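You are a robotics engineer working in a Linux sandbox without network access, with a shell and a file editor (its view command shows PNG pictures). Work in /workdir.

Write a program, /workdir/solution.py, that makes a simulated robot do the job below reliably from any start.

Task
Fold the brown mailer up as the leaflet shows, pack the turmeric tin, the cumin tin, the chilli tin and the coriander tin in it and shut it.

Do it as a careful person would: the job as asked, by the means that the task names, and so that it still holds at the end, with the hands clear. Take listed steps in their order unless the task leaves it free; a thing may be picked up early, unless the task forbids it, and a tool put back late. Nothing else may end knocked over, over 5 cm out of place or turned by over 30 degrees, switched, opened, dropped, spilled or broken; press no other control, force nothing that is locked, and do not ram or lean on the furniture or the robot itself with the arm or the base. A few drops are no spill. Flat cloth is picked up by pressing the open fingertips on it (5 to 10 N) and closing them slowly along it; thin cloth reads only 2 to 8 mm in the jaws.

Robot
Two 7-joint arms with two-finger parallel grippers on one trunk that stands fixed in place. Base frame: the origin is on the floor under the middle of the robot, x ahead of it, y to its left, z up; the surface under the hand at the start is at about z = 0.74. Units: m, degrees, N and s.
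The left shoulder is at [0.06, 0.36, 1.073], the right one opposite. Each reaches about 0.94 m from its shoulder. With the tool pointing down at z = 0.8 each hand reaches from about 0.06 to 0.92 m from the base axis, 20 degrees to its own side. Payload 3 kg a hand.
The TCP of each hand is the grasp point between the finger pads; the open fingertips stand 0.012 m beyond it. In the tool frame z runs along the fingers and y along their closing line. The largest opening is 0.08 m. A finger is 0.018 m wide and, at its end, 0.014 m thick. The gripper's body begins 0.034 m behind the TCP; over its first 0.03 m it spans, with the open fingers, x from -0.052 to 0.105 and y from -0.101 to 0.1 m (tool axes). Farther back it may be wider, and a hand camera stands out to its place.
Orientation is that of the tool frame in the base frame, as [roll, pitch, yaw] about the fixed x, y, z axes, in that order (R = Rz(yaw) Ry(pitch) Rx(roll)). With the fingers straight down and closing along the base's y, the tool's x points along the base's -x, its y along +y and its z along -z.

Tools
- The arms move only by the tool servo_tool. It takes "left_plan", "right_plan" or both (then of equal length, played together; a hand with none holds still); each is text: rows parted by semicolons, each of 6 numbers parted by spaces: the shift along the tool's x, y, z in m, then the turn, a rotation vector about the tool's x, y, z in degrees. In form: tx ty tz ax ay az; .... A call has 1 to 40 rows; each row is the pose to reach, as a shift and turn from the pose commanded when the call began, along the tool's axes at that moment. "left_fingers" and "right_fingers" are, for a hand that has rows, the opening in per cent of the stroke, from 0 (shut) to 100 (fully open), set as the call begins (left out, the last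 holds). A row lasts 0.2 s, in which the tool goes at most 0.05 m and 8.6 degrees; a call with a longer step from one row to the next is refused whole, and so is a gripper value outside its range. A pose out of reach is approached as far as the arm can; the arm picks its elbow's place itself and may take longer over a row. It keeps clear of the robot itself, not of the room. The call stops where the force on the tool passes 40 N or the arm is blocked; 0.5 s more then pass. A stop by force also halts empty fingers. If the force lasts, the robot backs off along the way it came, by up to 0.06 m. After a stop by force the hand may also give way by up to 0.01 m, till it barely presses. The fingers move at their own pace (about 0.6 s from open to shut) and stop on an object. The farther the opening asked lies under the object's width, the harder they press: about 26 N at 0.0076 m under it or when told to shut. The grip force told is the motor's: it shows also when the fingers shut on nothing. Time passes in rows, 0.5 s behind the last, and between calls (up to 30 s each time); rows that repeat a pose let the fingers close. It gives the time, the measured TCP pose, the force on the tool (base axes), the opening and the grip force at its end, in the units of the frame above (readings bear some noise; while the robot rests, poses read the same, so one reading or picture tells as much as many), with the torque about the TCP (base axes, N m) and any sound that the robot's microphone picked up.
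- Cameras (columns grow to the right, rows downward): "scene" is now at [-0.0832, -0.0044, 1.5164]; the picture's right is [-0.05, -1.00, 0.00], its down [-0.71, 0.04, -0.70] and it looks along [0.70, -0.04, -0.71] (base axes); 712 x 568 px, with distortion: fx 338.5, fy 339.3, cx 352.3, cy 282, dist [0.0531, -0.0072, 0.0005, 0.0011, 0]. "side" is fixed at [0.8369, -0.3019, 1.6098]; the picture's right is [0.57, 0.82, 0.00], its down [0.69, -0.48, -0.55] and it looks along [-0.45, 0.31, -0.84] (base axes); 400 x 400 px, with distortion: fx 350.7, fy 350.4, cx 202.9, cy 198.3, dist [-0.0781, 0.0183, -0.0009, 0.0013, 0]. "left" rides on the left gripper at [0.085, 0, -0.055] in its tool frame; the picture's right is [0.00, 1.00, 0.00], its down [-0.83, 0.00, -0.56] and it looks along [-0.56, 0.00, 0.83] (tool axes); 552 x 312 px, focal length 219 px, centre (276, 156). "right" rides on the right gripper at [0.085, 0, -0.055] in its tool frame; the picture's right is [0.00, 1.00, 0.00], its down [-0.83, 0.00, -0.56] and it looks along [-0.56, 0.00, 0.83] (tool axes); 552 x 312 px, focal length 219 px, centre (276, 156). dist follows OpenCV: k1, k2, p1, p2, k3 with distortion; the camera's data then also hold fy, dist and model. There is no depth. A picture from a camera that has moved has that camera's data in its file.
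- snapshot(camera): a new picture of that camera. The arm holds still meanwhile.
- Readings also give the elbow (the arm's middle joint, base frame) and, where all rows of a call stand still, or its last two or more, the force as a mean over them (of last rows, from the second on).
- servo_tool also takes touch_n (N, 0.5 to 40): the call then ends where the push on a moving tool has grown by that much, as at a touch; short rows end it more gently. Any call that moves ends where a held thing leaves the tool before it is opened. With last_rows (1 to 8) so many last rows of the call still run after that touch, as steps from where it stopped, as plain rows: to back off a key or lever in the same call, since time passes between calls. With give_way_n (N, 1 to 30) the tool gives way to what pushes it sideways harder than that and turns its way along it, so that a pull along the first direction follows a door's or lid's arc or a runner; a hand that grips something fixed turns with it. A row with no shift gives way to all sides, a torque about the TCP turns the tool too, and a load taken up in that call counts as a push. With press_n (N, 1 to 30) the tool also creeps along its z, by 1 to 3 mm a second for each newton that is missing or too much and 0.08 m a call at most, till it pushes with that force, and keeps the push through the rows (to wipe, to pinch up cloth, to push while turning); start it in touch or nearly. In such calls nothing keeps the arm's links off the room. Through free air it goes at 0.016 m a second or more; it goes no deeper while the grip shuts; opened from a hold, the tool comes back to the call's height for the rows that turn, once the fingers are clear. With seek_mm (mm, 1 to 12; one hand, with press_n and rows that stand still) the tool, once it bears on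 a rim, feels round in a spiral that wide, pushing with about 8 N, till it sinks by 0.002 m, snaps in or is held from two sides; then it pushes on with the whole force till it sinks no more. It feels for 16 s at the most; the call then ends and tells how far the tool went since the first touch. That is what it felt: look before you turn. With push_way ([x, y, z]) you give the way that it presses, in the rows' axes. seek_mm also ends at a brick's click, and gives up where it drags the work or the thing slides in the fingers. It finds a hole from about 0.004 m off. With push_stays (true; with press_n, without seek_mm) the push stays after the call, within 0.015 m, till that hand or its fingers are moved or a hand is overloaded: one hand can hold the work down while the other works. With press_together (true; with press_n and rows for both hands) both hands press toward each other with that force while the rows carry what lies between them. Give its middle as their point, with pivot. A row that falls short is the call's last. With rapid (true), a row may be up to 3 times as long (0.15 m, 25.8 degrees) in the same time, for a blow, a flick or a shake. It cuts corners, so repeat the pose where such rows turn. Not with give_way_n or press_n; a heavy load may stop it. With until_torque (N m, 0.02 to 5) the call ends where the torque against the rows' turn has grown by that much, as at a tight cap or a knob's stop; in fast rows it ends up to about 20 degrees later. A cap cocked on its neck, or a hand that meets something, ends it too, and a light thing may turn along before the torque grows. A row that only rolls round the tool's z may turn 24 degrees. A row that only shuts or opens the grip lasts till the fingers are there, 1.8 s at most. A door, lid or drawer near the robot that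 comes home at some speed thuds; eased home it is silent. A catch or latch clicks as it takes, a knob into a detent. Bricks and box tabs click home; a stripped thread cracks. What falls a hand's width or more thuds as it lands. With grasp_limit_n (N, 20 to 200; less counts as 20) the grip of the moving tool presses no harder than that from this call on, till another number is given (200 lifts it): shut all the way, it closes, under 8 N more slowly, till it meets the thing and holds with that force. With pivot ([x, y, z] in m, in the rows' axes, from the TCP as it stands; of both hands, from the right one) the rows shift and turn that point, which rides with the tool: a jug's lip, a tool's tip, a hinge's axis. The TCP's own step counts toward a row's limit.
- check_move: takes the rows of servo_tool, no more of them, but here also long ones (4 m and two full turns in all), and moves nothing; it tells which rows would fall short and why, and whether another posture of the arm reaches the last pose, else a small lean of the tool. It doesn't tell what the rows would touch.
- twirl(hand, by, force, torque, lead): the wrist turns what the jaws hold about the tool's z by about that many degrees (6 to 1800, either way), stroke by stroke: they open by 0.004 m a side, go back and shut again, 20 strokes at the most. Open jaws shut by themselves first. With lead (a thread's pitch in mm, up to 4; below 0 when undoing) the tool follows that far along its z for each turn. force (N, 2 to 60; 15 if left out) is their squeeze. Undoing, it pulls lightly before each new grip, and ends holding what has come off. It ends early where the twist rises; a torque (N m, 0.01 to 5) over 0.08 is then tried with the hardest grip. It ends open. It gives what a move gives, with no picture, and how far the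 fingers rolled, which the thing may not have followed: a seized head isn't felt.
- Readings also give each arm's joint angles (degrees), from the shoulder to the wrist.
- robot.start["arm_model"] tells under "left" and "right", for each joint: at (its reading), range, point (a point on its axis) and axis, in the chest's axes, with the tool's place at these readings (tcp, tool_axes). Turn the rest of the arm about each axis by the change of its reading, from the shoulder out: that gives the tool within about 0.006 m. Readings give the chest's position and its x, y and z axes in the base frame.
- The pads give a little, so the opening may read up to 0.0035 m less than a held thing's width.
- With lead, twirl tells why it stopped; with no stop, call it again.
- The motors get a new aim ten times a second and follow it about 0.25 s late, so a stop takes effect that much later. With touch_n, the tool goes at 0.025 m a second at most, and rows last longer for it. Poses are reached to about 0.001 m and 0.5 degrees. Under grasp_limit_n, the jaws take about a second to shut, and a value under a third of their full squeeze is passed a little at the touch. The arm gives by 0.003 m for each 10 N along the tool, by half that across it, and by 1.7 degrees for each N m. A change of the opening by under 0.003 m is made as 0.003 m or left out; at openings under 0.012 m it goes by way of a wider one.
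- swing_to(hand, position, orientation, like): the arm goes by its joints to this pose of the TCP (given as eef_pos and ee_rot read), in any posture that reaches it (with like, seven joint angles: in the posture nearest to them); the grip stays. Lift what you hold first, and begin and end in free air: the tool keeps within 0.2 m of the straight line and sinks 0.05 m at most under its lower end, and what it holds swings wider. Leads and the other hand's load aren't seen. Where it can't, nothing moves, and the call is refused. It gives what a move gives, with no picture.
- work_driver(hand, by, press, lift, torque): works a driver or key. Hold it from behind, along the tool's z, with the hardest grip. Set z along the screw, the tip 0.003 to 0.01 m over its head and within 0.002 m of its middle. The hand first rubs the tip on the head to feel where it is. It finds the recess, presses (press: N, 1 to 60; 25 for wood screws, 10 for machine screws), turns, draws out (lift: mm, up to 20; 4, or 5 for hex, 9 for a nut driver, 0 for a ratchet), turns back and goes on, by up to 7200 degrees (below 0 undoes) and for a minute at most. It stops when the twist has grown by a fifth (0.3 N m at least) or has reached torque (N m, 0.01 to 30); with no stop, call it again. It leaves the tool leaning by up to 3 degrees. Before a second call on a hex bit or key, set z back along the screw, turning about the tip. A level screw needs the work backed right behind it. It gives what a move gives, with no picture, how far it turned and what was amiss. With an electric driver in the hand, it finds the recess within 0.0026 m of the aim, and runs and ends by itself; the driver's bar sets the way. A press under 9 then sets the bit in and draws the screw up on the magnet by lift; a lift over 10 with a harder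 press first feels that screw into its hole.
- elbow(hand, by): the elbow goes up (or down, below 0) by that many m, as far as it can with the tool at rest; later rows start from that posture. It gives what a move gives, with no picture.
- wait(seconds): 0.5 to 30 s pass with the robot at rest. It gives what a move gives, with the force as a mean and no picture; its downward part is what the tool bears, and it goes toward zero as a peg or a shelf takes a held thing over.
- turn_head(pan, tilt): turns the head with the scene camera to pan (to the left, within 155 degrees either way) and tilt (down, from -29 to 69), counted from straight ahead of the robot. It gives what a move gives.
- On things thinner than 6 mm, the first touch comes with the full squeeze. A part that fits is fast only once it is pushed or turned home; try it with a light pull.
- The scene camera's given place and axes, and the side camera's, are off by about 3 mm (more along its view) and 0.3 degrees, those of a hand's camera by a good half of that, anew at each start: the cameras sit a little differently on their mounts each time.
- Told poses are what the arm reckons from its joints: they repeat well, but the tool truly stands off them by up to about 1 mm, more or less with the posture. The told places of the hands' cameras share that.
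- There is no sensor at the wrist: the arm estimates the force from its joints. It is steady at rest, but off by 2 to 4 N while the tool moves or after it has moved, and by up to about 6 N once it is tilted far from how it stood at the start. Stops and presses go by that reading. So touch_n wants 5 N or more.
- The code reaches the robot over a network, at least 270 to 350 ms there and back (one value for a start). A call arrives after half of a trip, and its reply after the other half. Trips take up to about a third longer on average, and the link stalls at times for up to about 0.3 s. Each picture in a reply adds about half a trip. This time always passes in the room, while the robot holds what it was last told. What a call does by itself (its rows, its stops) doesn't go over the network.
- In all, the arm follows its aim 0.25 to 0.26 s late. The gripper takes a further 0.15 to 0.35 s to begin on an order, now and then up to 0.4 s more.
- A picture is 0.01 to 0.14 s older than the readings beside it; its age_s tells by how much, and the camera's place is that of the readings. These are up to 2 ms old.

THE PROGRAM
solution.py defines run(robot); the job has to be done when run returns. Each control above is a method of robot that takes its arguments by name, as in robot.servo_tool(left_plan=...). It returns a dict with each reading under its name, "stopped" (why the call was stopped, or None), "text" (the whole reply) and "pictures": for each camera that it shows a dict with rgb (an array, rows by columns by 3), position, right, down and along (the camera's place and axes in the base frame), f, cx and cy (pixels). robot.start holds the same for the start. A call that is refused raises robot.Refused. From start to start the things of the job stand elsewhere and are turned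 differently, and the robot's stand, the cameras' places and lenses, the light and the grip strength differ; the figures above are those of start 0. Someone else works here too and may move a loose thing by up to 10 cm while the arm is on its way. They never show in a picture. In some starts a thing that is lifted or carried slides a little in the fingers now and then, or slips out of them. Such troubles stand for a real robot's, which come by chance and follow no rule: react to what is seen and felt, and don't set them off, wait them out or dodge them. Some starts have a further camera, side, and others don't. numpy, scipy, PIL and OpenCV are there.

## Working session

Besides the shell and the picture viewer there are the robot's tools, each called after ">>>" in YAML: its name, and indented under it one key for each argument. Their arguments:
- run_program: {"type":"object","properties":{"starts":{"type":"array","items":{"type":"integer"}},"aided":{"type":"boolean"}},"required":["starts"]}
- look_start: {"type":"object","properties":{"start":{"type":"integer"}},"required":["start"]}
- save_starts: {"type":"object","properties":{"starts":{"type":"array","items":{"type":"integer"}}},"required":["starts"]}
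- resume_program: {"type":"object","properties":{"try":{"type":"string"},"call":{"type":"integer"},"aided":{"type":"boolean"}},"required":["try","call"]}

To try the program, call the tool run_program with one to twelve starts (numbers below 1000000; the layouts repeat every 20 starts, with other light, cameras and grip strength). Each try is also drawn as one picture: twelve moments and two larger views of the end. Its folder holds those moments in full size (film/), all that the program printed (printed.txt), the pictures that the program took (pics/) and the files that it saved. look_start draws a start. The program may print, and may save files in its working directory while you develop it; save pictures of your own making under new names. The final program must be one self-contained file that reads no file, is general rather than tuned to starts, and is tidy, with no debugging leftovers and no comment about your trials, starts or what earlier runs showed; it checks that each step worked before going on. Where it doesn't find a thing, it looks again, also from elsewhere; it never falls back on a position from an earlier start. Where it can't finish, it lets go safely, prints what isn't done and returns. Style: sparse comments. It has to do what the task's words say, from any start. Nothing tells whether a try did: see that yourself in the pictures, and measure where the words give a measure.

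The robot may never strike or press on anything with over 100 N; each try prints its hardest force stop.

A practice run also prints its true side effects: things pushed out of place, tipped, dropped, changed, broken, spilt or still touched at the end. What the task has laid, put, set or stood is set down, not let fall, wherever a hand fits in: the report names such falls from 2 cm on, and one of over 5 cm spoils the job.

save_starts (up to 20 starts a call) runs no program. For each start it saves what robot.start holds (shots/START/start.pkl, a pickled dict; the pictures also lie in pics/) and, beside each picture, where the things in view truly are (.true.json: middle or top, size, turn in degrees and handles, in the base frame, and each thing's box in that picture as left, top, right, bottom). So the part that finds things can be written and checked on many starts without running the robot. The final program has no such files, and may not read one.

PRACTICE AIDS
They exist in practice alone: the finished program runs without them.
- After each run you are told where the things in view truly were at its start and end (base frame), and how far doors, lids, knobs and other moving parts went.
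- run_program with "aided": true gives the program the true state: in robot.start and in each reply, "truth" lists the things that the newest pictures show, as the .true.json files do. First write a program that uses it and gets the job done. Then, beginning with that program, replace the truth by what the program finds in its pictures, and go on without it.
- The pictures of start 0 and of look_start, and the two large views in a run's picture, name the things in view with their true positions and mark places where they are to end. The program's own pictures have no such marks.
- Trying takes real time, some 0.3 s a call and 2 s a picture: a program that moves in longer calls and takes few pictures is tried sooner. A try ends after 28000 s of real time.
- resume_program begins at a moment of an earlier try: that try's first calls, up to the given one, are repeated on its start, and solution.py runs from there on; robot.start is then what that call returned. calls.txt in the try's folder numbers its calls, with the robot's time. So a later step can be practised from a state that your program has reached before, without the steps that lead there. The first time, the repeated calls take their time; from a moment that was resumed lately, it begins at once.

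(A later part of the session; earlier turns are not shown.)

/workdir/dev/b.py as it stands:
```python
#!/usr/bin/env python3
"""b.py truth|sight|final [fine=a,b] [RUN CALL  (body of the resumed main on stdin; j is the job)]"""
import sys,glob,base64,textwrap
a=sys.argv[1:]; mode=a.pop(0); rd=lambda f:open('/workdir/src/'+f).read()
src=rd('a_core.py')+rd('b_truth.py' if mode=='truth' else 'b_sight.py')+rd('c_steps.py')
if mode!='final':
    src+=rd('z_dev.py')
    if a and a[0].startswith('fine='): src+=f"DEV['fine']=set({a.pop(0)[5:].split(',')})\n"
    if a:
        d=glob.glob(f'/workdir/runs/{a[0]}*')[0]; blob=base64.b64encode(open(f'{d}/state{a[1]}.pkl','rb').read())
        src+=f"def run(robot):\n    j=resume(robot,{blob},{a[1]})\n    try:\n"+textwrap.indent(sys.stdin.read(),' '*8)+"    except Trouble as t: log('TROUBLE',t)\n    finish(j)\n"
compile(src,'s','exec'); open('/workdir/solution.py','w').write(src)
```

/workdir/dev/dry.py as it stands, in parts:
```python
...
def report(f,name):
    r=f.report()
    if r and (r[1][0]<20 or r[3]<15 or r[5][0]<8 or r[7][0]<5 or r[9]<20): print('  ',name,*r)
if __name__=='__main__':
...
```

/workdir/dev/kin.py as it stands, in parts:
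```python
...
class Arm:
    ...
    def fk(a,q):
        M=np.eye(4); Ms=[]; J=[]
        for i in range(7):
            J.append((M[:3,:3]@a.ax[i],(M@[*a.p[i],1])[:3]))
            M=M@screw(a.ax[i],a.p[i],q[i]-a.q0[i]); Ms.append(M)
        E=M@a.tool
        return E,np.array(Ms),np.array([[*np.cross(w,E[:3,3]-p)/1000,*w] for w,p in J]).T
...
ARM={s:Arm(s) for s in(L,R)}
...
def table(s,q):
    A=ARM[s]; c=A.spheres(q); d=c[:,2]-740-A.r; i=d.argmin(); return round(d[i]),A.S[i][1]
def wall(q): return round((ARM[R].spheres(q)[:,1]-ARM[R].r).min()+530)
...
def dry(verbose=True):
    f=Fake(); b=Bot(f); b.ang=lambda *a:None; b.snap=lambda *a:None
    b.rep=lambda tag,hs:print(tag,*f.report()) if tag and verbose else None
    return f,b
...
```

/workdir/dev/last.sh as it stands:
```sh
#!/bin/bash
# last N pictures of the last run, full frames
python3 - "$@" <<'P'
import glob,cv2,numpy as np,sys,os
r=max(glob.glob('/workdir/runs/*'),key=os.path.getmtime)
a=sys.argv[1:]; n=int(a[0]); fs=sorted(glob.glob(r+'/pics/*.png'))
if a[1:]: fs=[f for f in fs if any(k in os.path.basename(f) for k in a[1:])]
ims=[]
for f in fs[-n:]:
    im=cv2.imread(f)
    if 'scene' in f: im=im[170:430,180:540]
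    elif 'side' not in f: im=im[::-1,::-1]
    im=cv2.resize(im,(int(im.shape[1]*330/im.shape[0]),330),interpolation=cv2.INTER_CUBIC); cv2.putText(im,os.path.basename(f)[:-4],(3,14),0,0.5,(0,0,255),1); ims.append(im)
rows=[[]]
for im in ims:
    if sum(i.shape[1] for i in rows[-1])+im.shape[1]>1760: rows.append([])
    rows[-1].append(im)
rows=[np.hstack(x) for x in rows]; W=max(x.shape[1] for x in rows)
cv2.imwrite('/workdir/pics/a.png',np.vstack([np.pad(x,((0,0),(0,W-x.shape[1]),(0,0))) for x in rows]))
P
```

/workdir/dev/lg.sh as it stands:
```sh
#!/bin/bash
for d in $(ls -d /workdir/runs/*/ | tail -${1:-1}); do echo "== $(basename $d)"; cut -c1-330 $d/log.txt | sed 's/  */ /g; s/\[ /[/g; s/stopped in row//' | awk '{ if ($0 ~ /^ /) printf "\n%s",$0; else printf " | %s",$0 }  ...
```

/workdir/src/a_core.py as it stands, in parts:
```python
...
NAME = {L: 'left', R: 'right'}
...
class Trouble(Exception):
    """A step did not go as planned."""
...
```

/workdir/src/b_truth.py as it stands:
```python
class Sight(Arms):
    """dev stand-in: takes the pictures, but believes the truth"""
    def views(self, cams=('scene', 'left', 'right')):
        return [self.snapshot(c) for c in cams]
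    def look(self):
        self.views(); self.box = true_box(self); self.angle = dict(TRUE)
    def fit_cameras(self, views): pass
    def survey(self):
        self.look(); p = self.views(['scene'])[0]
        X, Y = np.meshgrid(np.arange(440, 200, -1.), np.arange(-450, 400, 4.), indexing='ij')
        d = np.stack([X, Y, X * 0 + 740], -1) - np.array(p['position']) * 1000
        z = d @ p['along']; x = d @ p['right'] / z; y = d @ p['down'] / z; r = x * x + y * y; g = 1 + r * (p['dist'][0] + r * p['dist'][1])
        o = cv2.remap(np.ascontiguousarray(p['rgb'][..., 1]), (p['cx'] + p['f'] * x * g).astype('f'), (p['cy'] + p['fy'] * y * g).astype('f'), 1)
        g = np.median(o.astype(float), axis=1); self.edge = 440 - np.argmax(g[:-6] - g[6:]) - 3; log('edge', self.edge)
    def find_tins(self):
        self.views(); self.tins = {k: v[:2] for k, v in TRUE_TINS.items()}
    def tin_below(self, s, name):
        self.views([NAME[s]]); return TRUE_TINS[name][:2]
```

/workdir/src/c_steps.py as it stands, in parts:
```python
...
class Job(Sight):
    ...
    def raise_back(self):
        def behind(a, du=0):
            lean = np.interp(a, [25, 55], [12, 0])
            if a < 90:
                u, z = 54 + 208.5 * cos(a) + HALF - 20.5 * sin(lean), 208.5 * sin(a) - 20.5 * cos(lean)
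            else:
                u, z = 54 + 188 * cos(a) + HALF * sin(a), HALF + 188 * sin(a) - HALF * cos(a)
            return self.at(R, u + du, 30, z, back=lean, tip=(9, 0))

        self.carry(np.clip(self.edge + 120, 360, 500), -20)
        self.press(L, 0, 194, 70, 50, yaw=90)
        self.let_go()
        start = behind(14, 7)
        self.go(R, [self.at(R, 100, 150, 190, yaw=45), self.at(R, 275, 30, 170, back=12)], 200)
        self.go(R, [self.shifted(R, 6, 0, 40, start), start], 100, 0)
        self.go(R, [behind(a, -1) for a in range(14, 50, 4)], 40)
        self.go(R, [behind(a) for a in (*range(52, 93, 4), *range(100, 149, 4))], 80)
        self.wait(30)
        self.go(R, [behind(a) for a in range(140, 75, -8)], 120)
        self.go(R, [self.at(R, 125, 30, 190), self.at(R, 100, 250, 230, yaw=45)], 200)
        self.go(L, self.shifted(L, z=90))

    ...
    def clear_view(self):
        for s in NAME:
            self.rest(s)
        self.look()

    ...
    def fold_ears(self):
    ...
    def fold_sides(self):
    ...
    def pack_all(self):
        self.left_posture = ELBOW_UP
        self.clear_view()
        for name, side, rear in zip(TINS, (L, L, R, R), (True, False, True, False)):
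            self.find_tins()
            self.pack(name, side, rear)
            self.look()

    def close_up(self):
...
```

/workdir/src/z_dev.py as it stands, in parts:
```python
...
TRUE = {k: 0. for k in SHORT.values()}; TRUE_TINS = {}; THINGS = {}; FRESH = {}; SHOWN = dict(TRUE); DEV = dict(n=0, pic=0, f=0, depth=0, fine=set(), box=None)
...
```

>>> resume_program:
  try: "063_start14"
  call: 145
  aided: true

```text
start 14: the program ran to its end; ended at 306 s after 11 calls; force stops 0; side effects: kit left inner is still touched; picture: runs/065_start14/film.png
truly, at the start (base frame, m): brown mailer middle [0.527, -0.041, 0.741], turned -57.0 degrees; turmeric tin middle [0.537, 0.24, 0.753], turned 30.0 degrees; brown mailer inside top [0.53, -0.039, 0.743], turned -57.0 degrees; cumin tin middle [0.659, 0.309, 0.753], turned -20.0 degrees; chilli tin middle [0.621, -0.297, 0.753], turned 39.0 degrees; coriander tin middle [0.72, -0.326, 0.753], turned 82.0 degrees; brown mailer right inner wall middle [0.625, -0.194, 0.741], turned to 0.0 degrees (shut 90.0, open 0.0); brown mailer right wall top middle [0.609, -0.168, 0.741], turned to 0.0 degrees (shut 90.0, open 0.0); brown mailer right front ear middle [0.521, -0.18, 0.741], turned to -0.0 degrees (shut 90.0, open 0.0); brown mailer right outer wall middle [0.592, -0.143, 0.741], turned to -0.0 degrees (shut 90.0, open 0.0); brown mailer left back ear middle [0.533, 0.098, 0.741], turned to 0.0 degrees (shut 90.0, open 0.0); brown mailer left lid wing middle [0.608, 0.133, 0.741], turned to 0.0 degrees (shut 90.0, open 0.0); brown mailer left inner wall middle [0.428, 0.112, 0.741], turned to 0.0 degrees (shut 90.0, open 0.0); brown mailer left wall top middle [0.445, 0.087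, 0.741], turned to 0.0 degrees (shut 90.0, open 0.0); brown mailer left outer wall middle [0.461, 0.061, 0.741], turned to -0.0 degrees (shut 90.0, open 0.0); brown mailer right back ear middle [0.656, -0.093, 0.741], turned to 0.0 degrees (shut 90.0, open 0.0)
truly, at the end (base frame, m): brown mailer middle [0.498, -0.02, 0.742], turned -90.0 degrees; turmeric tin middle [0.762, 0.371, 0.753], turned 45.0 degrees; brown mailer inside top [0.502, -0.02, 0.743], turned -90.0 degrees; cumin tin middle [0.763, 0.291, 0.753], turned -6.0 degrees; chilli tin middle [0.763, -0.371, 0.753], turned 24.0 degrees; coriander tin middle [0.762, -0.29, 0.753], turned 67.0 degrees; brown mailer left inner wall middle [0.499, 0.162, 0.741], turned to 0.1 degrees (shut 90.0, open 0.0); brown mailer left wall top middle [0.499, 0.132, 0.741], turned to 0.1 degrees (shut 90.0, open 0.0); brown mailer left outer wall middle [0.499, 0.101, 0.742], turned to -0.2 degrees (shut 90.0, open 0.0); brown mailer left front ear middle [0.442, 0.094, 0.768], turned to -0.6 degrees (shut 90.0, open 0.0); brown mailer left back ear middle [0.577, 0.093, 0.751], turned to 0.8 degrees (shut 90.0, open 0.0); brown mailer tuck flap middle [0.724, -0.022, 0.807], turned to -0.0 degrees (shut 90.0, open 0.0); leaflet middle [0.881, 0.02, 0.887], turned -90.0 degrees; brown mailer left lid wing middle [0.654, 0.081, 0.78], turned to 0.7 degrees (shut 90.0, open 0.0); brown mailer lid middle [0.653, -0.021, 0.78], turned to 0.0 degrees (shut 90.0, open 0.0); brown mailer right lid wing middle [0.653, -0.123, 0.78], turned to 0.2 degrees (shut 90.0, open 0.0)
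truly, parts that move: brown mailer right inner wall turns from 90 (shut) to 0 (open) degrees: 0 at the start, 0 to 0 on the way, -0 at the end; brown mailer right wall top turns from 90 (shut) to 0 (open) degrees: 0 at the start, 0 to 0.1 on the way, 0.1 at the end; brown mailer right front ear turns from 90 (shut) to 0 (open) degrees: -0 at the start, -0.7 to -0 on the way, -0.7 at the end; brown mailer right outer wall turns from 90 (shut) to 0 (open) degrees: -0 at the start, -0 to 0.2 on the way, 0.2 at the end; brown mailer left back ear turns from 90 (shut) to 0 (open) degrees: 0 at the start, 0 to 0.8 on the way, 0.8 at the end; brown mailer left lid wing turns from 90 (shut) to 0 (open) degrees: 0 at the start, 0 to 0.8 on the way, 0.7 at the end; brown mailer left inner wall turns from 90 (shut) to 0 (open) degrees: 0 at the start, 0 to 0.2 on the way, 0.1 at the end; brown mailer left wall top turns from 90 (shut) to 0 (open) degrees: 0 at the start, 0 to 0.1 on the way, 0.1 at the end
```

```bash
cd /workdir; dev/lg.sh 1
```

```text
== 065_start14
 | 145 carry 500 t286 back=21 | 149 let_go t300 off[-2. -0.4 -0.5] front=84
 [153] raise_back+13 r F[0 0 -1] w36.0 SHORT  | 145 raise_back t304 off[-2. -0.4 -0.5]  | TROUBLE a pose was out of reach | END [498.2 -20.2 -0.4] front=84 back=21 lid=0 tuck=-0 lfe=-1 lbe=1 low=-0 lwt=0 liw=0 llw=1 rfe=-1 rbe=0 row=0 rwt=0 riw=-0 rlw=0 {'tur': [261, 393, 13], 'cum': [262, 313, 13], 'chi': [268, -349, 13], 'cor': [266, -268, 13]}
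```

```bash
cd /workdir; cat dev/kin.py
```

```text
import numpy as np,pickle
from scipy.spatial.transform import Rotation as Rot
exec(open('/workdir/dev/lib0.py').read().replace("LOG=open('log.txt','w')","import sys; LOG=sys.stdout"))
AM=pickle.load(open('/workdir/shots/7/start.pkl','rb'))['arm_model']
def screw(ax,p,deg):
    M=Rot.from_rotvec(np.radians(deg)*ax).as_matrix(); return T(p-M@p,M)
class Arm:
    def __init__(a,s):
        m=AM[NAME[s]]; a.s=s; a.q0=np.array(m['at']); a.rng=np.array(m['range'])
        a.ax=np.array(m['axis']); a.ax/=np.linalg.norm(a.ax,axis=1)[:,None]
        a.p=np.array(m['point'])*1000+[0,0,1073]
        a.tool=T(np.array(m['tcp'])*1000+[0,0,1073],Rot.from_matrix(np.array(m['tool_axes']).T).as_matrix())
        p,ax=a.p,a.ax.copy(); S=[]; ax[4]*=-s
        def cap(l,n,A,B,r):
            for t in np.linspace(0,1,max(2,int(np.linalg.norm(B-A)/20)+1)): S.append((l,n,A+(B-A)*t,r))
        b=-s*ax[5]*np.sign(ax[5][1])
        cap(2,'upper',p[1],p[2],58); cap(3,'elbow',p[3]-ax[3]*50,p[3]+ax[3]*50,58)
        cap(4,'fore',p[4]-ax[4]*384,p[4]-ax[4]*210,56)
        cap(4,'fore2',p[4]-ax[4]*200+b*40,p[4]-ax[4]*60+b*85,36)
        cap(4,'bulge',p[4]+b*40,p[4]+b*85,46)
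        cap(5,'l6',p[4]-b*5,p[6]+[0,0,107],46)
        cap(5,'l6top',p[6]+[0,0,150],p[6]+[0,0,80],44)
        cap(6,'l7',p[6]+[0,0,80],p[6]+[0,0,40],44)
        W=lambda *x:(a.tool@[*x,1])[:3]
        cap(6,'knob',W(0,-s*0,-135),W(0,-70,-135),22)
        for z in(-54,-80): cap(6,'body',W(0,-81,z),W(0,81,z),21)
        cap(6,'box',W(-38,0,-56),W(-38,0,-66),17); cap(6,'cam',W(93,0,-65),W(93,0,-65),19); cap(6,'brk',W(30,0,-92),W(80,0,-72),7)
        a.S=S; a.l=np.array([x[0] for x in S]); a.c=np.array([[*x[2],1] for x in S]); a.r=np.array([x[3] for x in S])
    def fk(a,q):
        M=np.eye(4); Ms=[]; J=[]
        for i in range(7):
            J.append((M[:3,:3]@a.ax[i],(M@[*a.p[i],1])[:3]))
            M=M@screw(a.ax[i],a.p[i],q[i]-a.q0[i]); Ms.append(M)
        E=M@a.tool
        return E,np.array(Ms),np.array([[*np.cross(w,E[:3,3]-p)/1000,*w] for w,p in J]).T
    def spheres(a,q):
        return np.einsum('nij,nj->ni',a.fk(q)[1][a.l],a.c)[:,:3]
    def ik(a,q,B,null=None):
        q=np.array(q,float)
        for _ in range(200):
            E,_,J=a.fk(q); e=np.r_[(B-E)[:3,3]/1000,Rot.from_matrix(B[:3,:3]@E[:3,:3].T).as_rotvec()]
            Jp=J.T@inv(J@J.T+1e-5*np.eye(6)); d=Jp@e
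            if null is not None: d+=(np.eye(7)-Jp@J)@np.radians(null-q)*.2
            q+=np.degrees(d*min(1,.1/max(abs(d).max(),1e-9)))
            if abs(d).max()<3e-4: break
        return q
ARM={s:Arm(s) for s in(L,R)}
def clear(ql,qr):
    A,B=ARM[L],ARM[R]; d=np.linalg.norm(A.spheres(ql)[:,None]-B.spheres(qr)[None],axis=2)-A.r[:,None]-B.r[None]
    i,j=np.unravel_index(d.argmin(),d.shape); return round(d.min()),A.S[i][1],B.S[j][1]
if __name__=='__main__':
    for tag,ql,qr in [('blk',[17.3,30.8,11.9,128.3,0.4,34.9,-154.7],[18.4,-3.7,17.1,149.4,-26.9,22.2,60.6]),
      ('blk',[16.3,28.6,14.1,133.5,0.1,31.5,-152.4],[-65.1,-38.4,131.8,140.3,56.3,14.6,22.0]),
      ('touch',[22.7,9.2,13.8,139.7,-2.4,31.2,-51.3],[-2.4,14.9,40.6,136.0,-16.4,33.3,-39.1]),
      ('ok',[28.4,5.9,5.2,143.7,-1.3,30.4,34.6],[-25.9,9.4,57.1,144.2,-16.4,32.0,45.0]),
      ('ok',[14.0,7.9,22.1,144.5,29.8,21.1,-81.4],[-10.2,19.5,49.9,133.4,-25.6,36.0,-30.9]),
      ('blk?',[5.7,8.8,30.1,143.8,63.2,22.5,-113.5],[-9.6,20.1,50.0,132.3,-26.3,38.1,-29.8]),
      ('touch',[13.3,7.9,22.9,144.4,29.0,21.1,-80.5],[-6.3,17.1,45.3,139.3,1.8,18.9,-55.0])]:
        print(tag,clear(ql,qr),ARM[L].fk(ql)[0][:3,3],ARM[R].fk(qr)[0][:3,3])
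    print(ARM[L].ax,ARM[L].rng)
def stand(s,q):
    A=ARM[s]; c=A.spheres(q); k=A.l>=3
    d=np.linalg.norm(np.maximum(0,np.c_[c[k,0]-155,c[k,2]-740]),axis=1)-A.r[k]
    return round(d.min())
def table(s,q):
    A=ARM[s]; c=A.spheres(q); d=c[:,2]-740-A.r; i=d.argmin(); return round(d[i]),A.S[i][1]
def wall(q): return round((ARM[R].spheres(q)[:,1]-ARM[R].r).min()+530)
def margin(s,q):
    d=np.minimum(q-ARM[s].rng[:,0],ARM[s].rng[:,1]-q); return round(d.min()),int(d.argmin())+1
class Fake:
    def __init__(f,null=0):
        f.q={s:ARM[s].q0.copy() for s in(L,R)}; f.c={s:ARM[s].fk(f.q[s])[0] for s in(L,R)}; f.start=f.out(); f.worst=[]
    def out(f):
        o=dict(time=0,stopped=None,text='',pictures={})
        for s in(L,R):
            n=NAME[s]; o.update({n+'_eef_pos':f.c[s][:3,3]/1000,n+'_ee_rot':Rot.from_matrix(f.c[s][:3,:3]).as_euler('xyz',degrees=True),n+'_width':0,n+'_force':np.zeros(3),n+'_joint angles':f.q[s].round(1)})
        return o
    def servo_tool(f,**a):
        P={s:[np.array(r.split(),float) for r in a[NAME[s]+'_plan'].split(';')] for s in(L,R) if NAME[s]+'_plan' in a}; c0=dict(f.c)
        for i in range(len(list(P.values())[0])):
            for s in P:
                f.c[s]=c0[s]@T(P[s][i][:3]*1000,Rot.from_rotvec(P[s][i][3:],degrees=True).as_matrix()); f.q[s]=ARM[s].ik(f.q[s],f.c[s])
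            f.worst.append((clear(f.q[L],f.q[R]),min(stand(s,f.q[s]) for s in P),min(margin(s,f.q[s])+(NAME[s][0],) for s in P),min(table(s,f.q[s]) for s in P),wall(f.q[R])))
        return f.out()
    def swing_to(f,hand,position,orientation,like=None):
        s=L if hand=='left' else R; f.c[s]=T(np.array(position)*1000,Rot.from_euler('xyz',orientation,degrees=True).as_matrix())
        f.q[s]=ARM[s].ik(like,f.c[s],np.array(like,float)); return f.out()
    def wait(f,seconds): return f.out()
    def report(f):
        w=f.worst; f.worst=[]
        return ('arms',min(x[0] for x in w),'stand',min(x[1] for x in w),'joint',min(x[2] for x in w),'table',min(x[3] for x in w),'wall',min(x[4] for x in w)) if w else ''
def dry(verbose=True):
    f=Fake(); b=Bot(f); b.ang=lambda *a:None; b.snap=lambda *a:None
    b.rep=lambda tag,hs:print(tag,*f.report()) if tag and verbose else None
    return f,b
def family(s,B,q=None):
    A=ARM[s]; E=A.fk(A.q0)[0]; q=A.q0
    mid=join(s,np.r_[560,s*100,950,0,0,split(s,B)[5]/2])
    for X,Y in((E,mid),(mid,B)):
        p,r=split(s,X),split(s,Y)
        for t in np.linspace(0,1,8): q=A.ik(q,join(s,p+(r-p)*t))
    out=[q]
    for sg in(1,-1):
        x=q; prev=None
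        for _ in range(14):
            n=np.linalg.svd(A.fk(x)[2])[2][-1]
            if prev is None: n*=sg*np.sign(n[0]-n[2]+1e-9)
            elif n@prev<0: n=-n
            prev=n; x=A.ik(x+n*14,B)
            out=out+[x] if sg>0 else [x]+out
    return out
def elbow(s,q): return (ARM[s].fk(q)[1][2]@[*ARM[s].p[3],1])[:3]
def track(s,q,path,step=True):
    Q=[]; A=ARM[s]; P=[path[0]]
    for X,Y in zip(path,path[1:]):
        p,r=split(s,X),split(s,Y); n=max(1,int(max(gap(X,Y)[0]/25,gap(X,Y)[1]/8))); P+=[join(s,p+(r-p)*(i+1)/n) for i in range(n)]
    for B in P: q=A.ik(q,B); Q.append(q)
    return np.array(Q)
def sph(s,Q): return np.array([ARM[s].spheres(q) for q in Q])
def cl2(s,SA,SB):
    A,B=ARM[s],ARM[-s]; d=np.linalg.norm(SA[:,:,None]-SB[:,None],axis=3)-A.r[None,:,None]-B.r[None,None]
    k,i,j=np.unravel_index(d.argmin(),d.shape); return round(d.min()),A.S[i][1],B.S[j][1]
def good(s,Q):
    return min(margin(s,q)[0] for q in Q), min(table(s,q)[0] for q in Q), round(np.abs(np.diff(Q,axis=0)).max()) if len(Q)>1 else 0
```

```bash
cd /workdir; python3 - <<'P'
s=open('dev/kin.py').read()
s=s.replace("min(table(s,f.q[s]) for s in P),wall(f.q[R])))","min(table(s,f.q[s]) for s in P),wall(f.q[R]),min((round(f.q[s][3]-norm((ARM[s].fk(f.q[s])[0]-f.c[s])[:3,3])),NAME[s][0]) for s in P)))")
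s=s.replace("'wall',min(x[4] for x in w))","'wall',min(x[4] for x in w),'j4',min(x[5] for x in w))")
open('dev/kin.py','w').write(s)
s=open('dev/dry.py').read()
s=s.replace("or r[9]<20)","or r[9]<20 or r[11][0]<65)")
open('dev/dry.py','w').write(s)
P
cd dev; timeout 500 python3 dry.py 230 390; cat ../runs/065*/rec.jsonl | tail -1 | python3 -c "
import sys,json
d=json.loads(sys.stdin.read()); print({k:v for k,v in d['reply'].items() if k.startswith('right')})"; python3 -c "
import kin; print(kin.ARM[-1].rng)"
```

```text
230
{'right_eef_pos': [0.7639, -0.0597, 0.9237], 'right_ee_rot': [179.1, -11.1, -176.7], 'right_force': [-0.2, -0.5, -0.9], 'right_wrist_torque': [0.08, 0.04, 0.09], 'right_width': 0.036, 'right_finger_force': 0.1, 'right_joint angles': [22.4, 67.8, -1.6, 30.6, 5.8, 92.0, 18.1], 'right_elbow': [0.36, -0.2389, 1.1161], "right joints allow a turn about the tool's z of": [100.0, -230.0], 'right hand out of reach, approached as far as the arm can': 'row 14 (row 14: the arm is stretched; short by 0.016 m and 3.0 degrees)'}
[[-164.  164.]
 [ -99.   99.]
 [-164.  164.]
 [   6.  174.]
 [-164.  164.]
 [ -33.  179.]
 [-209.  119.]]Traceback (most recent call last):
  File "/workdir/dev/dry.py", line 28, in <module>
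    j.clear_view(); j.calibrate(); j.fold_up(); j.left_posture=G['ELBOW_UP']; j.clear_view(); j.close_up()
    ~~~~~~~~~~~~^^
  File "<string>", line 444, in clear_view
  File "/workdir/dev/dry.py", line 23, in w
    r=fn(*a,**k); report(f,n+str(a[:1])); return r
  File "<string>", line 27, in rest
  File "<string>", line 160, in go
  File "<string>", line 141, in move
  File "<string>", line 125, in call
  File "/workdir/dev/kin.py", line 83, in servo_tool
    f.worst.append((clear(f.q[L],f.q[R]),min(stand(s,f.q[s]) for s in P),min(margin(s,f.q[s])+(NAME[s][0],) for s in P),min(table(s,f.q[s]) for s in P),wall(f.q[R]),min((round(f.q[s][3]-norm((ARM[s].fk(f.q[s])[0]-f.c[s])[:3,3])),NAME[s][0]) for s in P)))
                                                                                                                                                                     ~~~^^^^^^^^^^^^^^^^^^^^^^^^^^^^^^^^^^^^^^^^^^^^^^^^^^^^^^^^^^^^^^^^^^^^^^^^^^^^^^^^^^^^
  File "/workdir/dev/kin.py", line 83, in <genexpr>
    f.worst.append((clear(f.q[L],f.q[R]),min(stand(s,f.q[s]) for s in P),min(margin(s,f.q[s])+(NAME[s][0],) for s in P),min(table(s,f.q[s]) for s in P),wall(f.q[R]),min((round(f.q[s][3]-norm((ARM[s].fk(f.q[s])[0]-f.c[s])[:3,3])),NAME[s][0]) for s in P)))
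                                                                                                                                                                                          ^^^^
NameError: name 'norm' is not defined
```

```bash
cd /workdir; sed -i 's/round(f.q\[s\]\[3\]-norm(/round(f.q[s][3]-np.linalg.norm(/' dev/kin.py
sed -i 's/self.carry(np.clip(self.edge + 120, 360, 500), -20)/self.carry(*(np.interp(self.edge, [230, 390], row) for row in ([345, 470], [0, -70])))/; s/self.at(R, 275, 30, 170, back=12)\], 200)/self.at(R, 268, 30, 160)], 200)/' src/c_steps.py
cd dev; timeout 500 python3 dry.py 230 310 390
```

```text
230
   raise_front() arms (32, 'body', 'cam') stand 9 joint (14, 4, 'r') table (9, 'box') wall 74 j4 (138, 'l')
   take_front(1,) arms (267, 'l6', 'bulge') stand 85 joint (3, 4, 'l') table (75, 'cam') wall 80 j4 (142, 'l')
310
390
   raise_back() arms (78, 'l6top', 'body') stand 200 joint (17, 4, 'r') table (71, 'body') wall 69 j4 (60, 'r')
```

```bash
cd /workdir; sed -i 's/(\[345, 470\], \[0, -70\])/([342, 465], [-15, -70])/' src/c_steps.py
cd dev; timeout 500 python3 dry.py 234; cd ..; dev/b.py truth fine=lock_side 063 145 <<'E'
j.raise_back(); j.clear_view()
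if TRUE['back']<60: raise Trouble('back')
j.fold_ears()
if min(TRUE[k] for k in ('lfe','rfe','lbe','rbe'))<55: raise Trouble('ears')
j.fold_sides(); j.pack_all(); j.close_up()
E
```

```text
234
   raise_front() arms (32, 'body', 'cam') stand 9 joint (14, 4, 'r') table (9, 'box') wall 74 j4 (138, 'l')
   let_go() arms (157, 'box', 'box') stand 90 joint (6, 4, 'r') table (41, 'body') wall 100 j4 (134, 'l')
   raise_back() arms (78, 'l6top', 'body') stand 122 joint (7, 4, 'r') table (71, 'body') wall 61 j4 (95, 'r')
   take_front(1,) arms (253, 'l6', 'bulge') stand 85 joint (6, 4, 'l') table (75, 'cam') wall 80 j4 (142, 'l')
```

>>> resume_program:
  try: "063_start14"
  call: 145
  aided: true

```text
start 14: the program ran to its end; ended at 1036 s after 343 calls; force stops 0; side effects: none; picture: runs/066_start14/film.png
truly, at the start (base frame, m): brown mailer middle [0.527, -0.041, 0.741], turned -57.0 degrees; turmeric tin middle [0.537, 0.24, 0.753], turned 30.0 degrees; brown mailer inside top [0.53, -0.039, 0.743], turned -57.0 degrees; cumin tin middle [0.659, 0.309, 0.753], turned -20.0 degrees; chilli tin middle [0.621, -0.297, 0.753], turned 39.0 degrees; coriander tin middle [0.72, -0.326, 0.753], turned 82.0 degrees; brown mailer right inner wall middle [0.625, -0.194, 0.741], turned to 0.0 degrees (shut 90.0, open 0.0); brown mailer right wall top middle [0.609, -0.168, 0.741], turned to 0.0 degrees (shut 90.0, open 0.0); brown mailer right front ear middle [0.521, -0.18, 0.741], turned to -0.0 degrees (shut 90.0, open 0.0); brown mailer right outer wall middle [0.592, -0.143, 0.741], turned to -0.0 degrees (shut 90.0, open 0.0); brown mailer left back ear middle [0.533, 0.098, 0.741], turned to 0.0 degrees (shut 90.0, open 0.0);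 brown mailer left lid wing middle [0.608, 0.133, 0.741], turned to 0.0 degrees (shut 90.0, open 0.0); brown mailer left inner wall middle [0.428, 0.112, 0.741], turned to 0.0 degrees (shut 90.0, open 0.0); brown mailer left wall top middle [0.445, 0.087, 0.741], turned to 0.0 degrees (shut 90.0, open 0.0); brown mailer left outer wall middle [0.461, 0.061, 0.741], turned to -0.0 degrees (shut 90.0, open 0.0); brown mailer right back ear middle [0.656, -0.093, 0.741], turned to 0.0 degrees (shut 90.0, open 0.0)
truly, at the end (base frame, m): brown mailer middle [0.525, 0.044, 0.741], turned -97.0 degrees; turmeric tin middle [0.56, 0.067, 0.756], turned 81.0 degrees; brown mailer inside top [0.529, 0.043, 0.743], turned -97.0 degrees; cumin tin middle [0.508, 0.072, 0.756], turned 5.0 degrees; chilli tin middle [0.551, -0.004, 0.756], turned 1.0 degrees; coriander tin middle [0.501, 0.006, 0.756], turned 46.0 degrees; brown mailer left wall top middle [0.536, 0.133, 0.796], turned to 90.6 degrees (shut 90.0, open 0.0); brown mailer left lid wing middle [0.533, 0.123, 0.811], turned to 95.4 degrees (shut 90.0, open 0.0); brown mailer left outer wall middle [0.537, 0.136, 0.769], turned to 89.5 degrees (shut 90.0, open 0.0); brown mailer left front ear middle [0.506, 0.137, 0.768], turned to 89.5 degrees (shut 90.0, open 0.0); brown mailer left inner wall middle [0.536, 0.129, 0.769], turned to 88.7 degrees (shut 90.0, open 0.0); brown mailer left back ear middle [0.566, 0.129, 0.767], turned to 89.5 degrees (shut 90.0, open 0.0); brown mailer right lid wing middle [0.523, -0.059, 0.83], turned to -9.2 degrees (shut 90.0, open 0.0); brown mailer tuck flap middle [0.469, 0.051, 0.863], turned to 20.8 degrees (shut 90.0, open 0.0); brown mailer lid middle [0.535, 0.042,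 0.827], turned to 53.7 degrees (shut 90.0, open 0.0); brown mailer right wall top middle [0.513, -0.046, 0.796], turned to 92.9 degrees (shut 90.0, open 0.0)
truly, parts that move: brown mailer right inner wall turns from 90 (shut) to 0 (open) degrees: 0 at the start, 0 to 112.7 on the way, 86.4 at the end; brown mailer right wall top turns from 90 (shut) to 0 (open) degrees: 0 at the start, 0 to 94.1 on the way, 92.9 at the end; brown mailer right front ear turns from 90 (shut) to 0 (open) degrees: -0 at the start, -0.7 to 158.8 on the way, 89.5 at the end; brown mailer right outer wall turns from 90 (shut) to 0 (open) degrees: -0 at the start, -0 to 90.5 on the way, 89.5 at the end; brown mailer left back ear turns from 90 (shut) to 0 (open) degrees: 0 at the start, -3.9 to 126 on the way, 89.5 at the end; brown mailer left lid wing turns from 90 (shut) to 0 (open) degrees: 0 at the start, 0 to 172 on the way, 95.4 at the end; brown mailer left inner wall turns from 90 (shut) to 0 (open) degrees: 0 at the start, 0 to 106.1 on the way, 88.7 at the end; brown mailer left wall top turns from 90 (shut) to 0 (open) degrees: 0 at the start, -0.1 to 98.9 on the way, 90.6 at the end
```

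```bash
cd /workdir; dev/lg.sh 1
```

```text
== 066_start14
 | 145 carry 462.69375 t287 back=21 | 149 let_go t301 front=84 | 145 raise_back t358 off[-2.6 -0.3 -0.5] back=80 lid=4 | 170 take_front l t378 front=90 | 178 fold_back_ear r t407 back=76 rbe=74 | 190 let_go t416 front=84 | 199 take_front r t433 front=90 | 207 fold_back_ear l t460 lbe=72 | 214 fold_front_ear l t472 lfe=86 | 222 let_go t483 off[-2. 0. 0.] front=84 | 231 take_front l t501 front=90 | 239 fold_front_ear r t516 rfe=86 | 246 roll_side r t548 rfe=90 rbe=98 row=90 rwt=57 riw=59 | 258 prop_lid l t559 off[-1. 0.9 1.5] front=85 back=91 tuck=4 rbe=89 row=87 rwt=62 riw=54
 [263] lock_side+17 r F[1 -2 1] w36.0 tab 47.4 21.4 tip 34.7 rwt=76 riw=58 
 [264] lock_side+17 r F[1 0 1] w29.7 tab 58.3 11.0 tip 27.9 rwt=79 riw=70 
 [265] lock_side+17 r F[0 1 3] w23.1 tab 68.6 5.6 tip 23.1 riw=84 
 [266] lock_side+20 r F[0 0 3] w23.1 tab 70.4 5.0 tip 19.5 rwt=76 riw=87 
 [267] lock_side+22 r F[-1 1 1] w9.2 tab 87.0 2.8 tip 19.3 lid=7 row=90 rwt=69 riw=111 
 [268] rock+3 r F[1 2 12] w9.2 tab 87.0 2.6 tip 18.8 
 [269] rock+6 r F[1 0 0] w9.2 tab 87.0 2.7 tip 18.7 
 [270] lock_side+31 r F[0 -1 0] w10.6 tab 85.4 2.8 tip 18.9 
 [271] rock+3 r F[-3 -3 17] w11.9 tab 84.9 2.7 tip 13.4 riw=107 
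 [272] rock+3 r F[-5 -5 24] w12.2 tab 84.1 2.7 tip 13.4 
 [273] rock+3 r F[-8 -6 29] w12.2 tab 84.2 2.7 tip 13.5 
 [274] rock+6 r F[0 -1 1] w11.6 tab 84.9 2.7 tip 13.6 
 [275] lock_side+34 r F[0 -1 1] w15.8 tab 79.9 3.4 tip 13.9 riw=104 
 [276] lock_side+20 r F[2 0 -1] w15.8 tab 79.5 3.5 tip 18.7 
 [277] lock_side+22 r F[0 0 1] w9.2 tab 87.0 2.8 tip 18.3 riw=111 
 [278] rock+3 r F[2 4 5] w9.2 tab 87.1 2.8 tip 14.2 
 [279] rock+6 r F[0 -1 1] w9.2 tab 87.0 2.9 tip 13.9 
 [280] lock_side+31 r F[-1 -1 0] w9.2 tab 87.0 2.7 tip 14.0 
 [281] rock+3 r F[0 0 14] w9.2 tab 87.0 2.7 tip 13.8 
 [282] rock+3 r F[1 0 22] w9.2 tab 87.1 2.7 tip 13.6 
 [283] rock+3 r F[-1 -1 25] w9.2 tab 87.0 2.7 tip 13.6 
 [284] rock+6 r F[-1 0 -1] w9.2 tab 87.1 2.7 tip 13.8 
 [285] lock_side+34 r F[0 -1 -1] w15.8 tab 79.5 3.4 tip 13.8 riw=104 
 [286] lock_side+20 r F[0 -1 -2] w15.8 tab 79.2 3.5 tip 18.4 
 [287] lock_side+22 r F[0 0 0] w9.2 tab 87.0 2.8 tip 18.4 riw=111 
 [288] rock+3 r F[1 5 7] w9.2 tab 87.0 2.8 tip 13.9 
 [289] rock+6 r F[-1 0 2] w9.2 tab 87.0 2.9 tip 14.1 
 [290] lock_side+31 r F[0 1 0] w10.6 tab 86.2 2.7 tip 14.3 
 [291] rock+3 r F[-4 -3 17] w10.6 tab 87.0 2.6 tip 13.6 
 [292] rock+3 r F[-7 -6 25] w10.6 tab 86.8 2.5 tip 13.5 rwt=72 riw=108 
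 [293] rock+3 r F[-6 -4 24] w11.2 tab 87.0 0.1 tip 11.2 front=88 rwt=92 riw=88 click, click
 [294] lock_side+35 r F[1 -1 2] w10.6 tab 86.5 0.2 tip 11.3 
 [295] lock_side+36 r F[1 0 1] w16.5 tab 85.7 0.3 tip 11.4 
 [296] rock+3 r F[-5 -4 19] w16.5 tab 86.9 0.1 tip 11.1 
 [297] lock_side+38 r F[0 0 1] w30.4 tab 85.7 0.3 tip 20.6 
 [298] lock_side+39 r F[-2 -1 -1] w30.4 tab 85.7 0.3 tip 91.1  | 262 lock_side r t650 F31 off[-2.4 0.1 4.5]  | 298 leave_lid l t653 off[-2.9 0. 4.6] lid=4 | 305 take_front r t672  | 313 roll_side l t703 lfe=89 lbe=89 low=88 lwt=98 liw=12 | 325 let_go t707 off[-2.2 -0.4 -0.4] back=88
 [330] lock_side+17 l F[-1 -1 3] w38.3 tab 42.0 24.2 tip 35.2 tuck=1 liw=27 
 [331] lock_side+17 l F[-1 0 3] w32.0 tab 52.6 12.1 tip 27.8 liw=44 
 [332] lock_side+17 l F[-1 -1 2] w22.4 tab 66.8 3.5 tip 22.7 liw=61 
 [333] lock_side+20 l F[-2 -2 5] w22.4 tab 67.4 3.3 tip 20.8 
 [334] lock_side+22 l F[-1 2 6] w15.2 tab 76.7 3.0 tip 20.8 lwt=74 liw=95 
 [335] lock_side+25 l F[-2 2 4] w9.2 tab 87.1 2.2 tip 20.6 liw=106 
 [336] rock+3 l F[-6 2 14] w9.2 tab 87.0 1.7 tip 20.2 lwt=78 liw=102 
 [337] rock+6 l F[-3 0 -1] w9.2 tab 87.0 1.8 tip 20.4 
 [338] lock_side+31 l F[-2 0 -2] w10.6 tab 85.8 1.7 tip 20.3 
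 [339] rock+3 l F[-3 0 10] w10.2 tab 87.0 0.6 tip 11.4 lwt=88 liw=93 click, click
 [340] lock_side+35 l F[-2 0 0] w10.2 tab 86.2 0.7 tip 11.3 
 [341] lock_side+36 l F[-2 0 0] w16.2 tab 85.8 0.7 tip 11.4 
 [342] rock+3 l F[-6 4 19] w16.2 tab 86.9 0.1 tip 11.0 low=90 lwt=92 liw=89 
 [343] lock_side+38 l F[-3 0 -1] w30.4 tab 85.7 0.4 tip 20.8 
 [344] lock_side+39 l F[0 1 -1] w30.4 tab 85.7 0.4 tip 90.8  | 329 lock_side l t743 F20  | 353 pack turmeric t788  | 374 pack cumin t823  | 393 pack chilli t871  | 421 pack coriander t906  | 437 take_tuck r t915  | 440 fold_wing l t928 off[2.1 -0.3 0.3] llw=151
 [448] crease_tuck+7 r F[0 0 0] w79.9 back=91 lid=11 tuck=22 llw=144  4 (left hand): the held thing left the tool; the commanded pose is now the measured one  | 445 crease_tuck r t939 off[17. -5. -4.3] lid=14 llw=148 | 454 fold_wing r t957 off[-12.6 22.9 -6.7] llw=172 rlw=32 | 459 leave_wing r t963 off[-17.9 25.5 -6. ] lid=9 rlw=13 | 461 leave_wing l t969 off[5.9 22.3 -9.2] llw=95 | 468 pin_box r t983 off[3.8 10.9 4. ]  | 471 shut_lid l t1024 off[-8.7 17.4 6.4] lid=54 rlw=-9 | END [525.3 43.7 -7. ] front=90 back=91 lid=54 tuck=21 lfe=90 lbe=90 low=90 lwt=91 liw=89 llw=95 rfe=90 rbe=90 row=90 rwt=93 riw=86 rlw=-9 {'tur': [32, 27, 16], 'cum': [-21, 26, 16], 'chi': [31, -44, 16], 'cor': [-20, -40, 16]}
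```

```bash
cd /workdir; sed -n 1,200p dev/s2.py | grep -n "def \|wing" | head -40; grep -n "def fold_wing" -A14 dev/s2.py; cat runs/057*/solution.py | tail -25
```

```text
1:def tin_pose(b,s,p,z,yaw=0):
3:def pack(b,k,row):
5:    def room(yaw):
13:    def at(u,z): return b.at(s,u,30,z,back=-10)
23:def take_tuck(b,s,v=-25):
24:    def at(z): return b.at(s,UH-1,v,z,yaw=90)
27:def wing_at(b,s,om,w,edge,d=34):
29:def roll_wing(b,s,top):
30:    B=wing_at(b,s,-20,60,14)
32:    b.go(s,[wing_at(b,s,a,60,14) for a in range(0,61,15)],v=50,tag='w60'); b.ang()
33:    b.go(s,[wing_at(b,s,a,60,0) for a in(85,100,115)],v=50,tag='w115'); b.ang()
36:        b.go(s,wing_at(b,s,a,w,0),grip=w,v=40,hold=1,tag=f'w{a}'); b.ang()
37:def pinch_wing(b,s):
39:def free_wing(b,s):
40:    b.go(s,wing_at(b,s,135,50,0),grip=50,v=40)
41:    b.go(s,[wing_at(b,s,110,50,0),wing_at(b,s,80,50,0),b.at(s,30,190,135,out=70,yaw=90),b.at(s,20,270,170,out=20,yaw=60)],v=120,tag='free'); b.ang()
42:def crease_tuck(b,s,v=-25,top=118):
43:    def at(a,edge,d=35): return b.at(s,UH-1-d*sd(a)+1.3*cd(a),v,ZH+104.5+d*cd(a)+1.3*sd(a),yaw=90,tip=(0,40+edge))
48:def lid_at(b,s,a,r,v=45,**k):
51:def tuck_at(b,s,lam,tau,d,v=45):
54:def shut(b,s,lam=57):
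69:def reset(b,s,z=150):
71:    b.o=b.r.swing_to(hand=NAME[s],position=(B[:3,3]/1000).tolist(),orientation=Rot.from_matrix(B[:3,:3]).as_euler('xyz',degrees=True).tolist(),like=LIKE[R]); b.n+=1; b.cmd[s]=B
73:def pin_box(b,s,depth=7):
74:    def at(z): return b.at(s,-10,97,z-1.75,out=35,yaw=90)
77:def steer(b,s,lam,tau,d=24,v=-15,w=80):
80:def vee(b,s,lam,tau=112,w=43.5,v=-15):
87:def lid_press(b,s,lam,r=82,w=43.5,v=-15):
    B=tuck_at(b,-s,lam,45,32)
    b.go(-s,[b.at(-s,-110,220,140,back=-15,out=20,yaw=30),T([0,0,15])@B,B],grip=0,v=150)
    for lo,hi in((55,85),(90,108)):
        b.go(-s,[tuck_at(b,-s,lam,a,32) for a in np.linspace(lo,hi,4)],v=30,tag=f'k{hi}'); b.snap(s); b.ang()
    As=np.linspace(lam,70,5)[1:]
    b.move({s:[lid_at(b,s,a,98-a*.4) for a in As],-s:[tuck_at(b,-s,a,106,32-(a-lam)*1.3) for a in As]},v=25,tag='in'); b.snap(s); b.ang()
    b.go(-s,[T([-25,0,10])@b.cmd[-s],b.at(-s,-110,220,140,back=-15,out=20,yaw=30)],v=120); b.snap(-s); b.ang()
    b.go(s,[lid_at(b,s,a,r) for a,r in((75,70),(80,72),(85,74),(89,76))],v=25,tag='l89'); b.snap(-s); b.ang()
    b.go(s,b.shift(s,dz=-7),v=6,tag='home'); b.ang(); b.wait(30); b.ang()
    b.go(s,b.shift(s,dz=12),v=15); b.ang('up'); b.go(s,b.shift(s,dz=70)); b.snap(s,'scene'); b.ang('up')
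    b.wait(30); b.snap(-s,'side'); b.ang('later')
def reset(b,s,z=150):
    B=world(b,s,520,280,z,yaw=45)
    b.o=b.r.swing_to(hand=NAME[s],position=(B[:3,3]/1000).tolist(),orientation=Rot.from_matrix(B[:3,:3]).as_euler('xyz',degrees=True).tolist(),like=LIKE[R]); b.n+=1; b.cmd[s]=B
    b.rep('reset',[s])
def main(b):
    b.frame(499,0,0)
    LIKE[L]=LIKE[R]
    log(b.o['right_joint angles'],b.o['right_elbow'],b.o['left_joint angles'])
    reset(b,R); reset(b,L)
    locate(b,'scene','side',L,R)
    take_tuck(b,R); b.snap(L,'scene')
    roll_wing(b,L,160); b.snap(L,'scene'); pinch_wing(b,L); b.snap(L,'scene','side')
    crease_tuck(b,R); b.snap('scene'); rest(b,R)
    free_wing(b,L); rest(b,L); b.snap('scene',L); b.ang('end')
```

```bash
cd /workdir; sed -n 23,47p dev/s2.py; dev/last.sh 3; ls runs/066*/pics | wc -l
```

```text
def take_tuck(b,s,v=-25):
    def at(z): return b.at(s,UH-1,v,z,yaw=90)
    b.go(s,[b.at(s,0,200,225,yaw=80),at(225)],grip=70,v=200)
    b.go(s,at(188),v=60); b.go(s,b.cmd[s],grip=0,hold=5,tag='tuck'); b.ang()
def wing_at(b,s,om,w,edge,d=34):
    return b.at(s,UH-1-d*sd(om)+1.3*cd(om),82.2+d*cd(om)+1.3*sd(om),122,out=75,yaw=90,tip=(0,-w/2-edge))
def roll_wing(b,s,top):
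    B=wing_at(b,s,-20,60,14)
    b.go(s,[b.at(s,20,270,150,out=35,yaw=80),T(b.F[:3,:3]@[0,s*50,15])@B,B],grip=60,v=150,tag='w0')
    b.go(s,[wing_at(b,s,a,60,14) for a in range(0,61,15)],v=50,tag='w60'); b.ang()
    b.go(s,[wing_at(b,s,a,60,0) for a in(85,100,115)],v=50,tag='w115'); b.ang()
    for a in(130,145,top):
        w=34*sd(a)+4.5
        b.go(s,wing_at(b,s,a,w,0),grip=w,v=40,hold=1,tag=f'w{a}'); b.ang()
def pinch_wing(b,s):
    b.go(s,b.at(s,UH-2.3,52,122,out=75,yaw=90),grip=0,v=20,hold=5,tag='pinched'); b.ang()
def free_wing(b,s):
    b.go(s,wing_at(b,s,135,50,0),grip=50,v=40)
    b.go(s,[wing_at(b,s,110,50,0),wing_at(b,s,80,50,0),b.at(s,30,190,135,out=70,yaw=90),b.at(s,20,270,170,out=20,yaw=60)],v=120,tag='free'); b.ang()
def crease_tuck(b,s,v=-25,top=118):
    def at(a,edge,d=35): return b.at(s,UH-1-d*sd(a)+1.3*cd(a),v,ZH+104.5+d*cd(a)+1.3*sd(a),yaw=90,tip=(0,40+edge))
    b.go(s,b.cmd[s],grip=80,hold=3)
    b.go(s,[at(a,0) for a in range(0,91,15)],v=50,tag='t90'); b.ang()
    b.go(s,[at(a,14,32) for a in np.linspace(95,top,3)],v=40,tag='ttop'); b.snap(-s); b.ang()
    b.go(s,[at(85,14,32),b.shift(s,dz=70)],v=100); b.ang()
168
```

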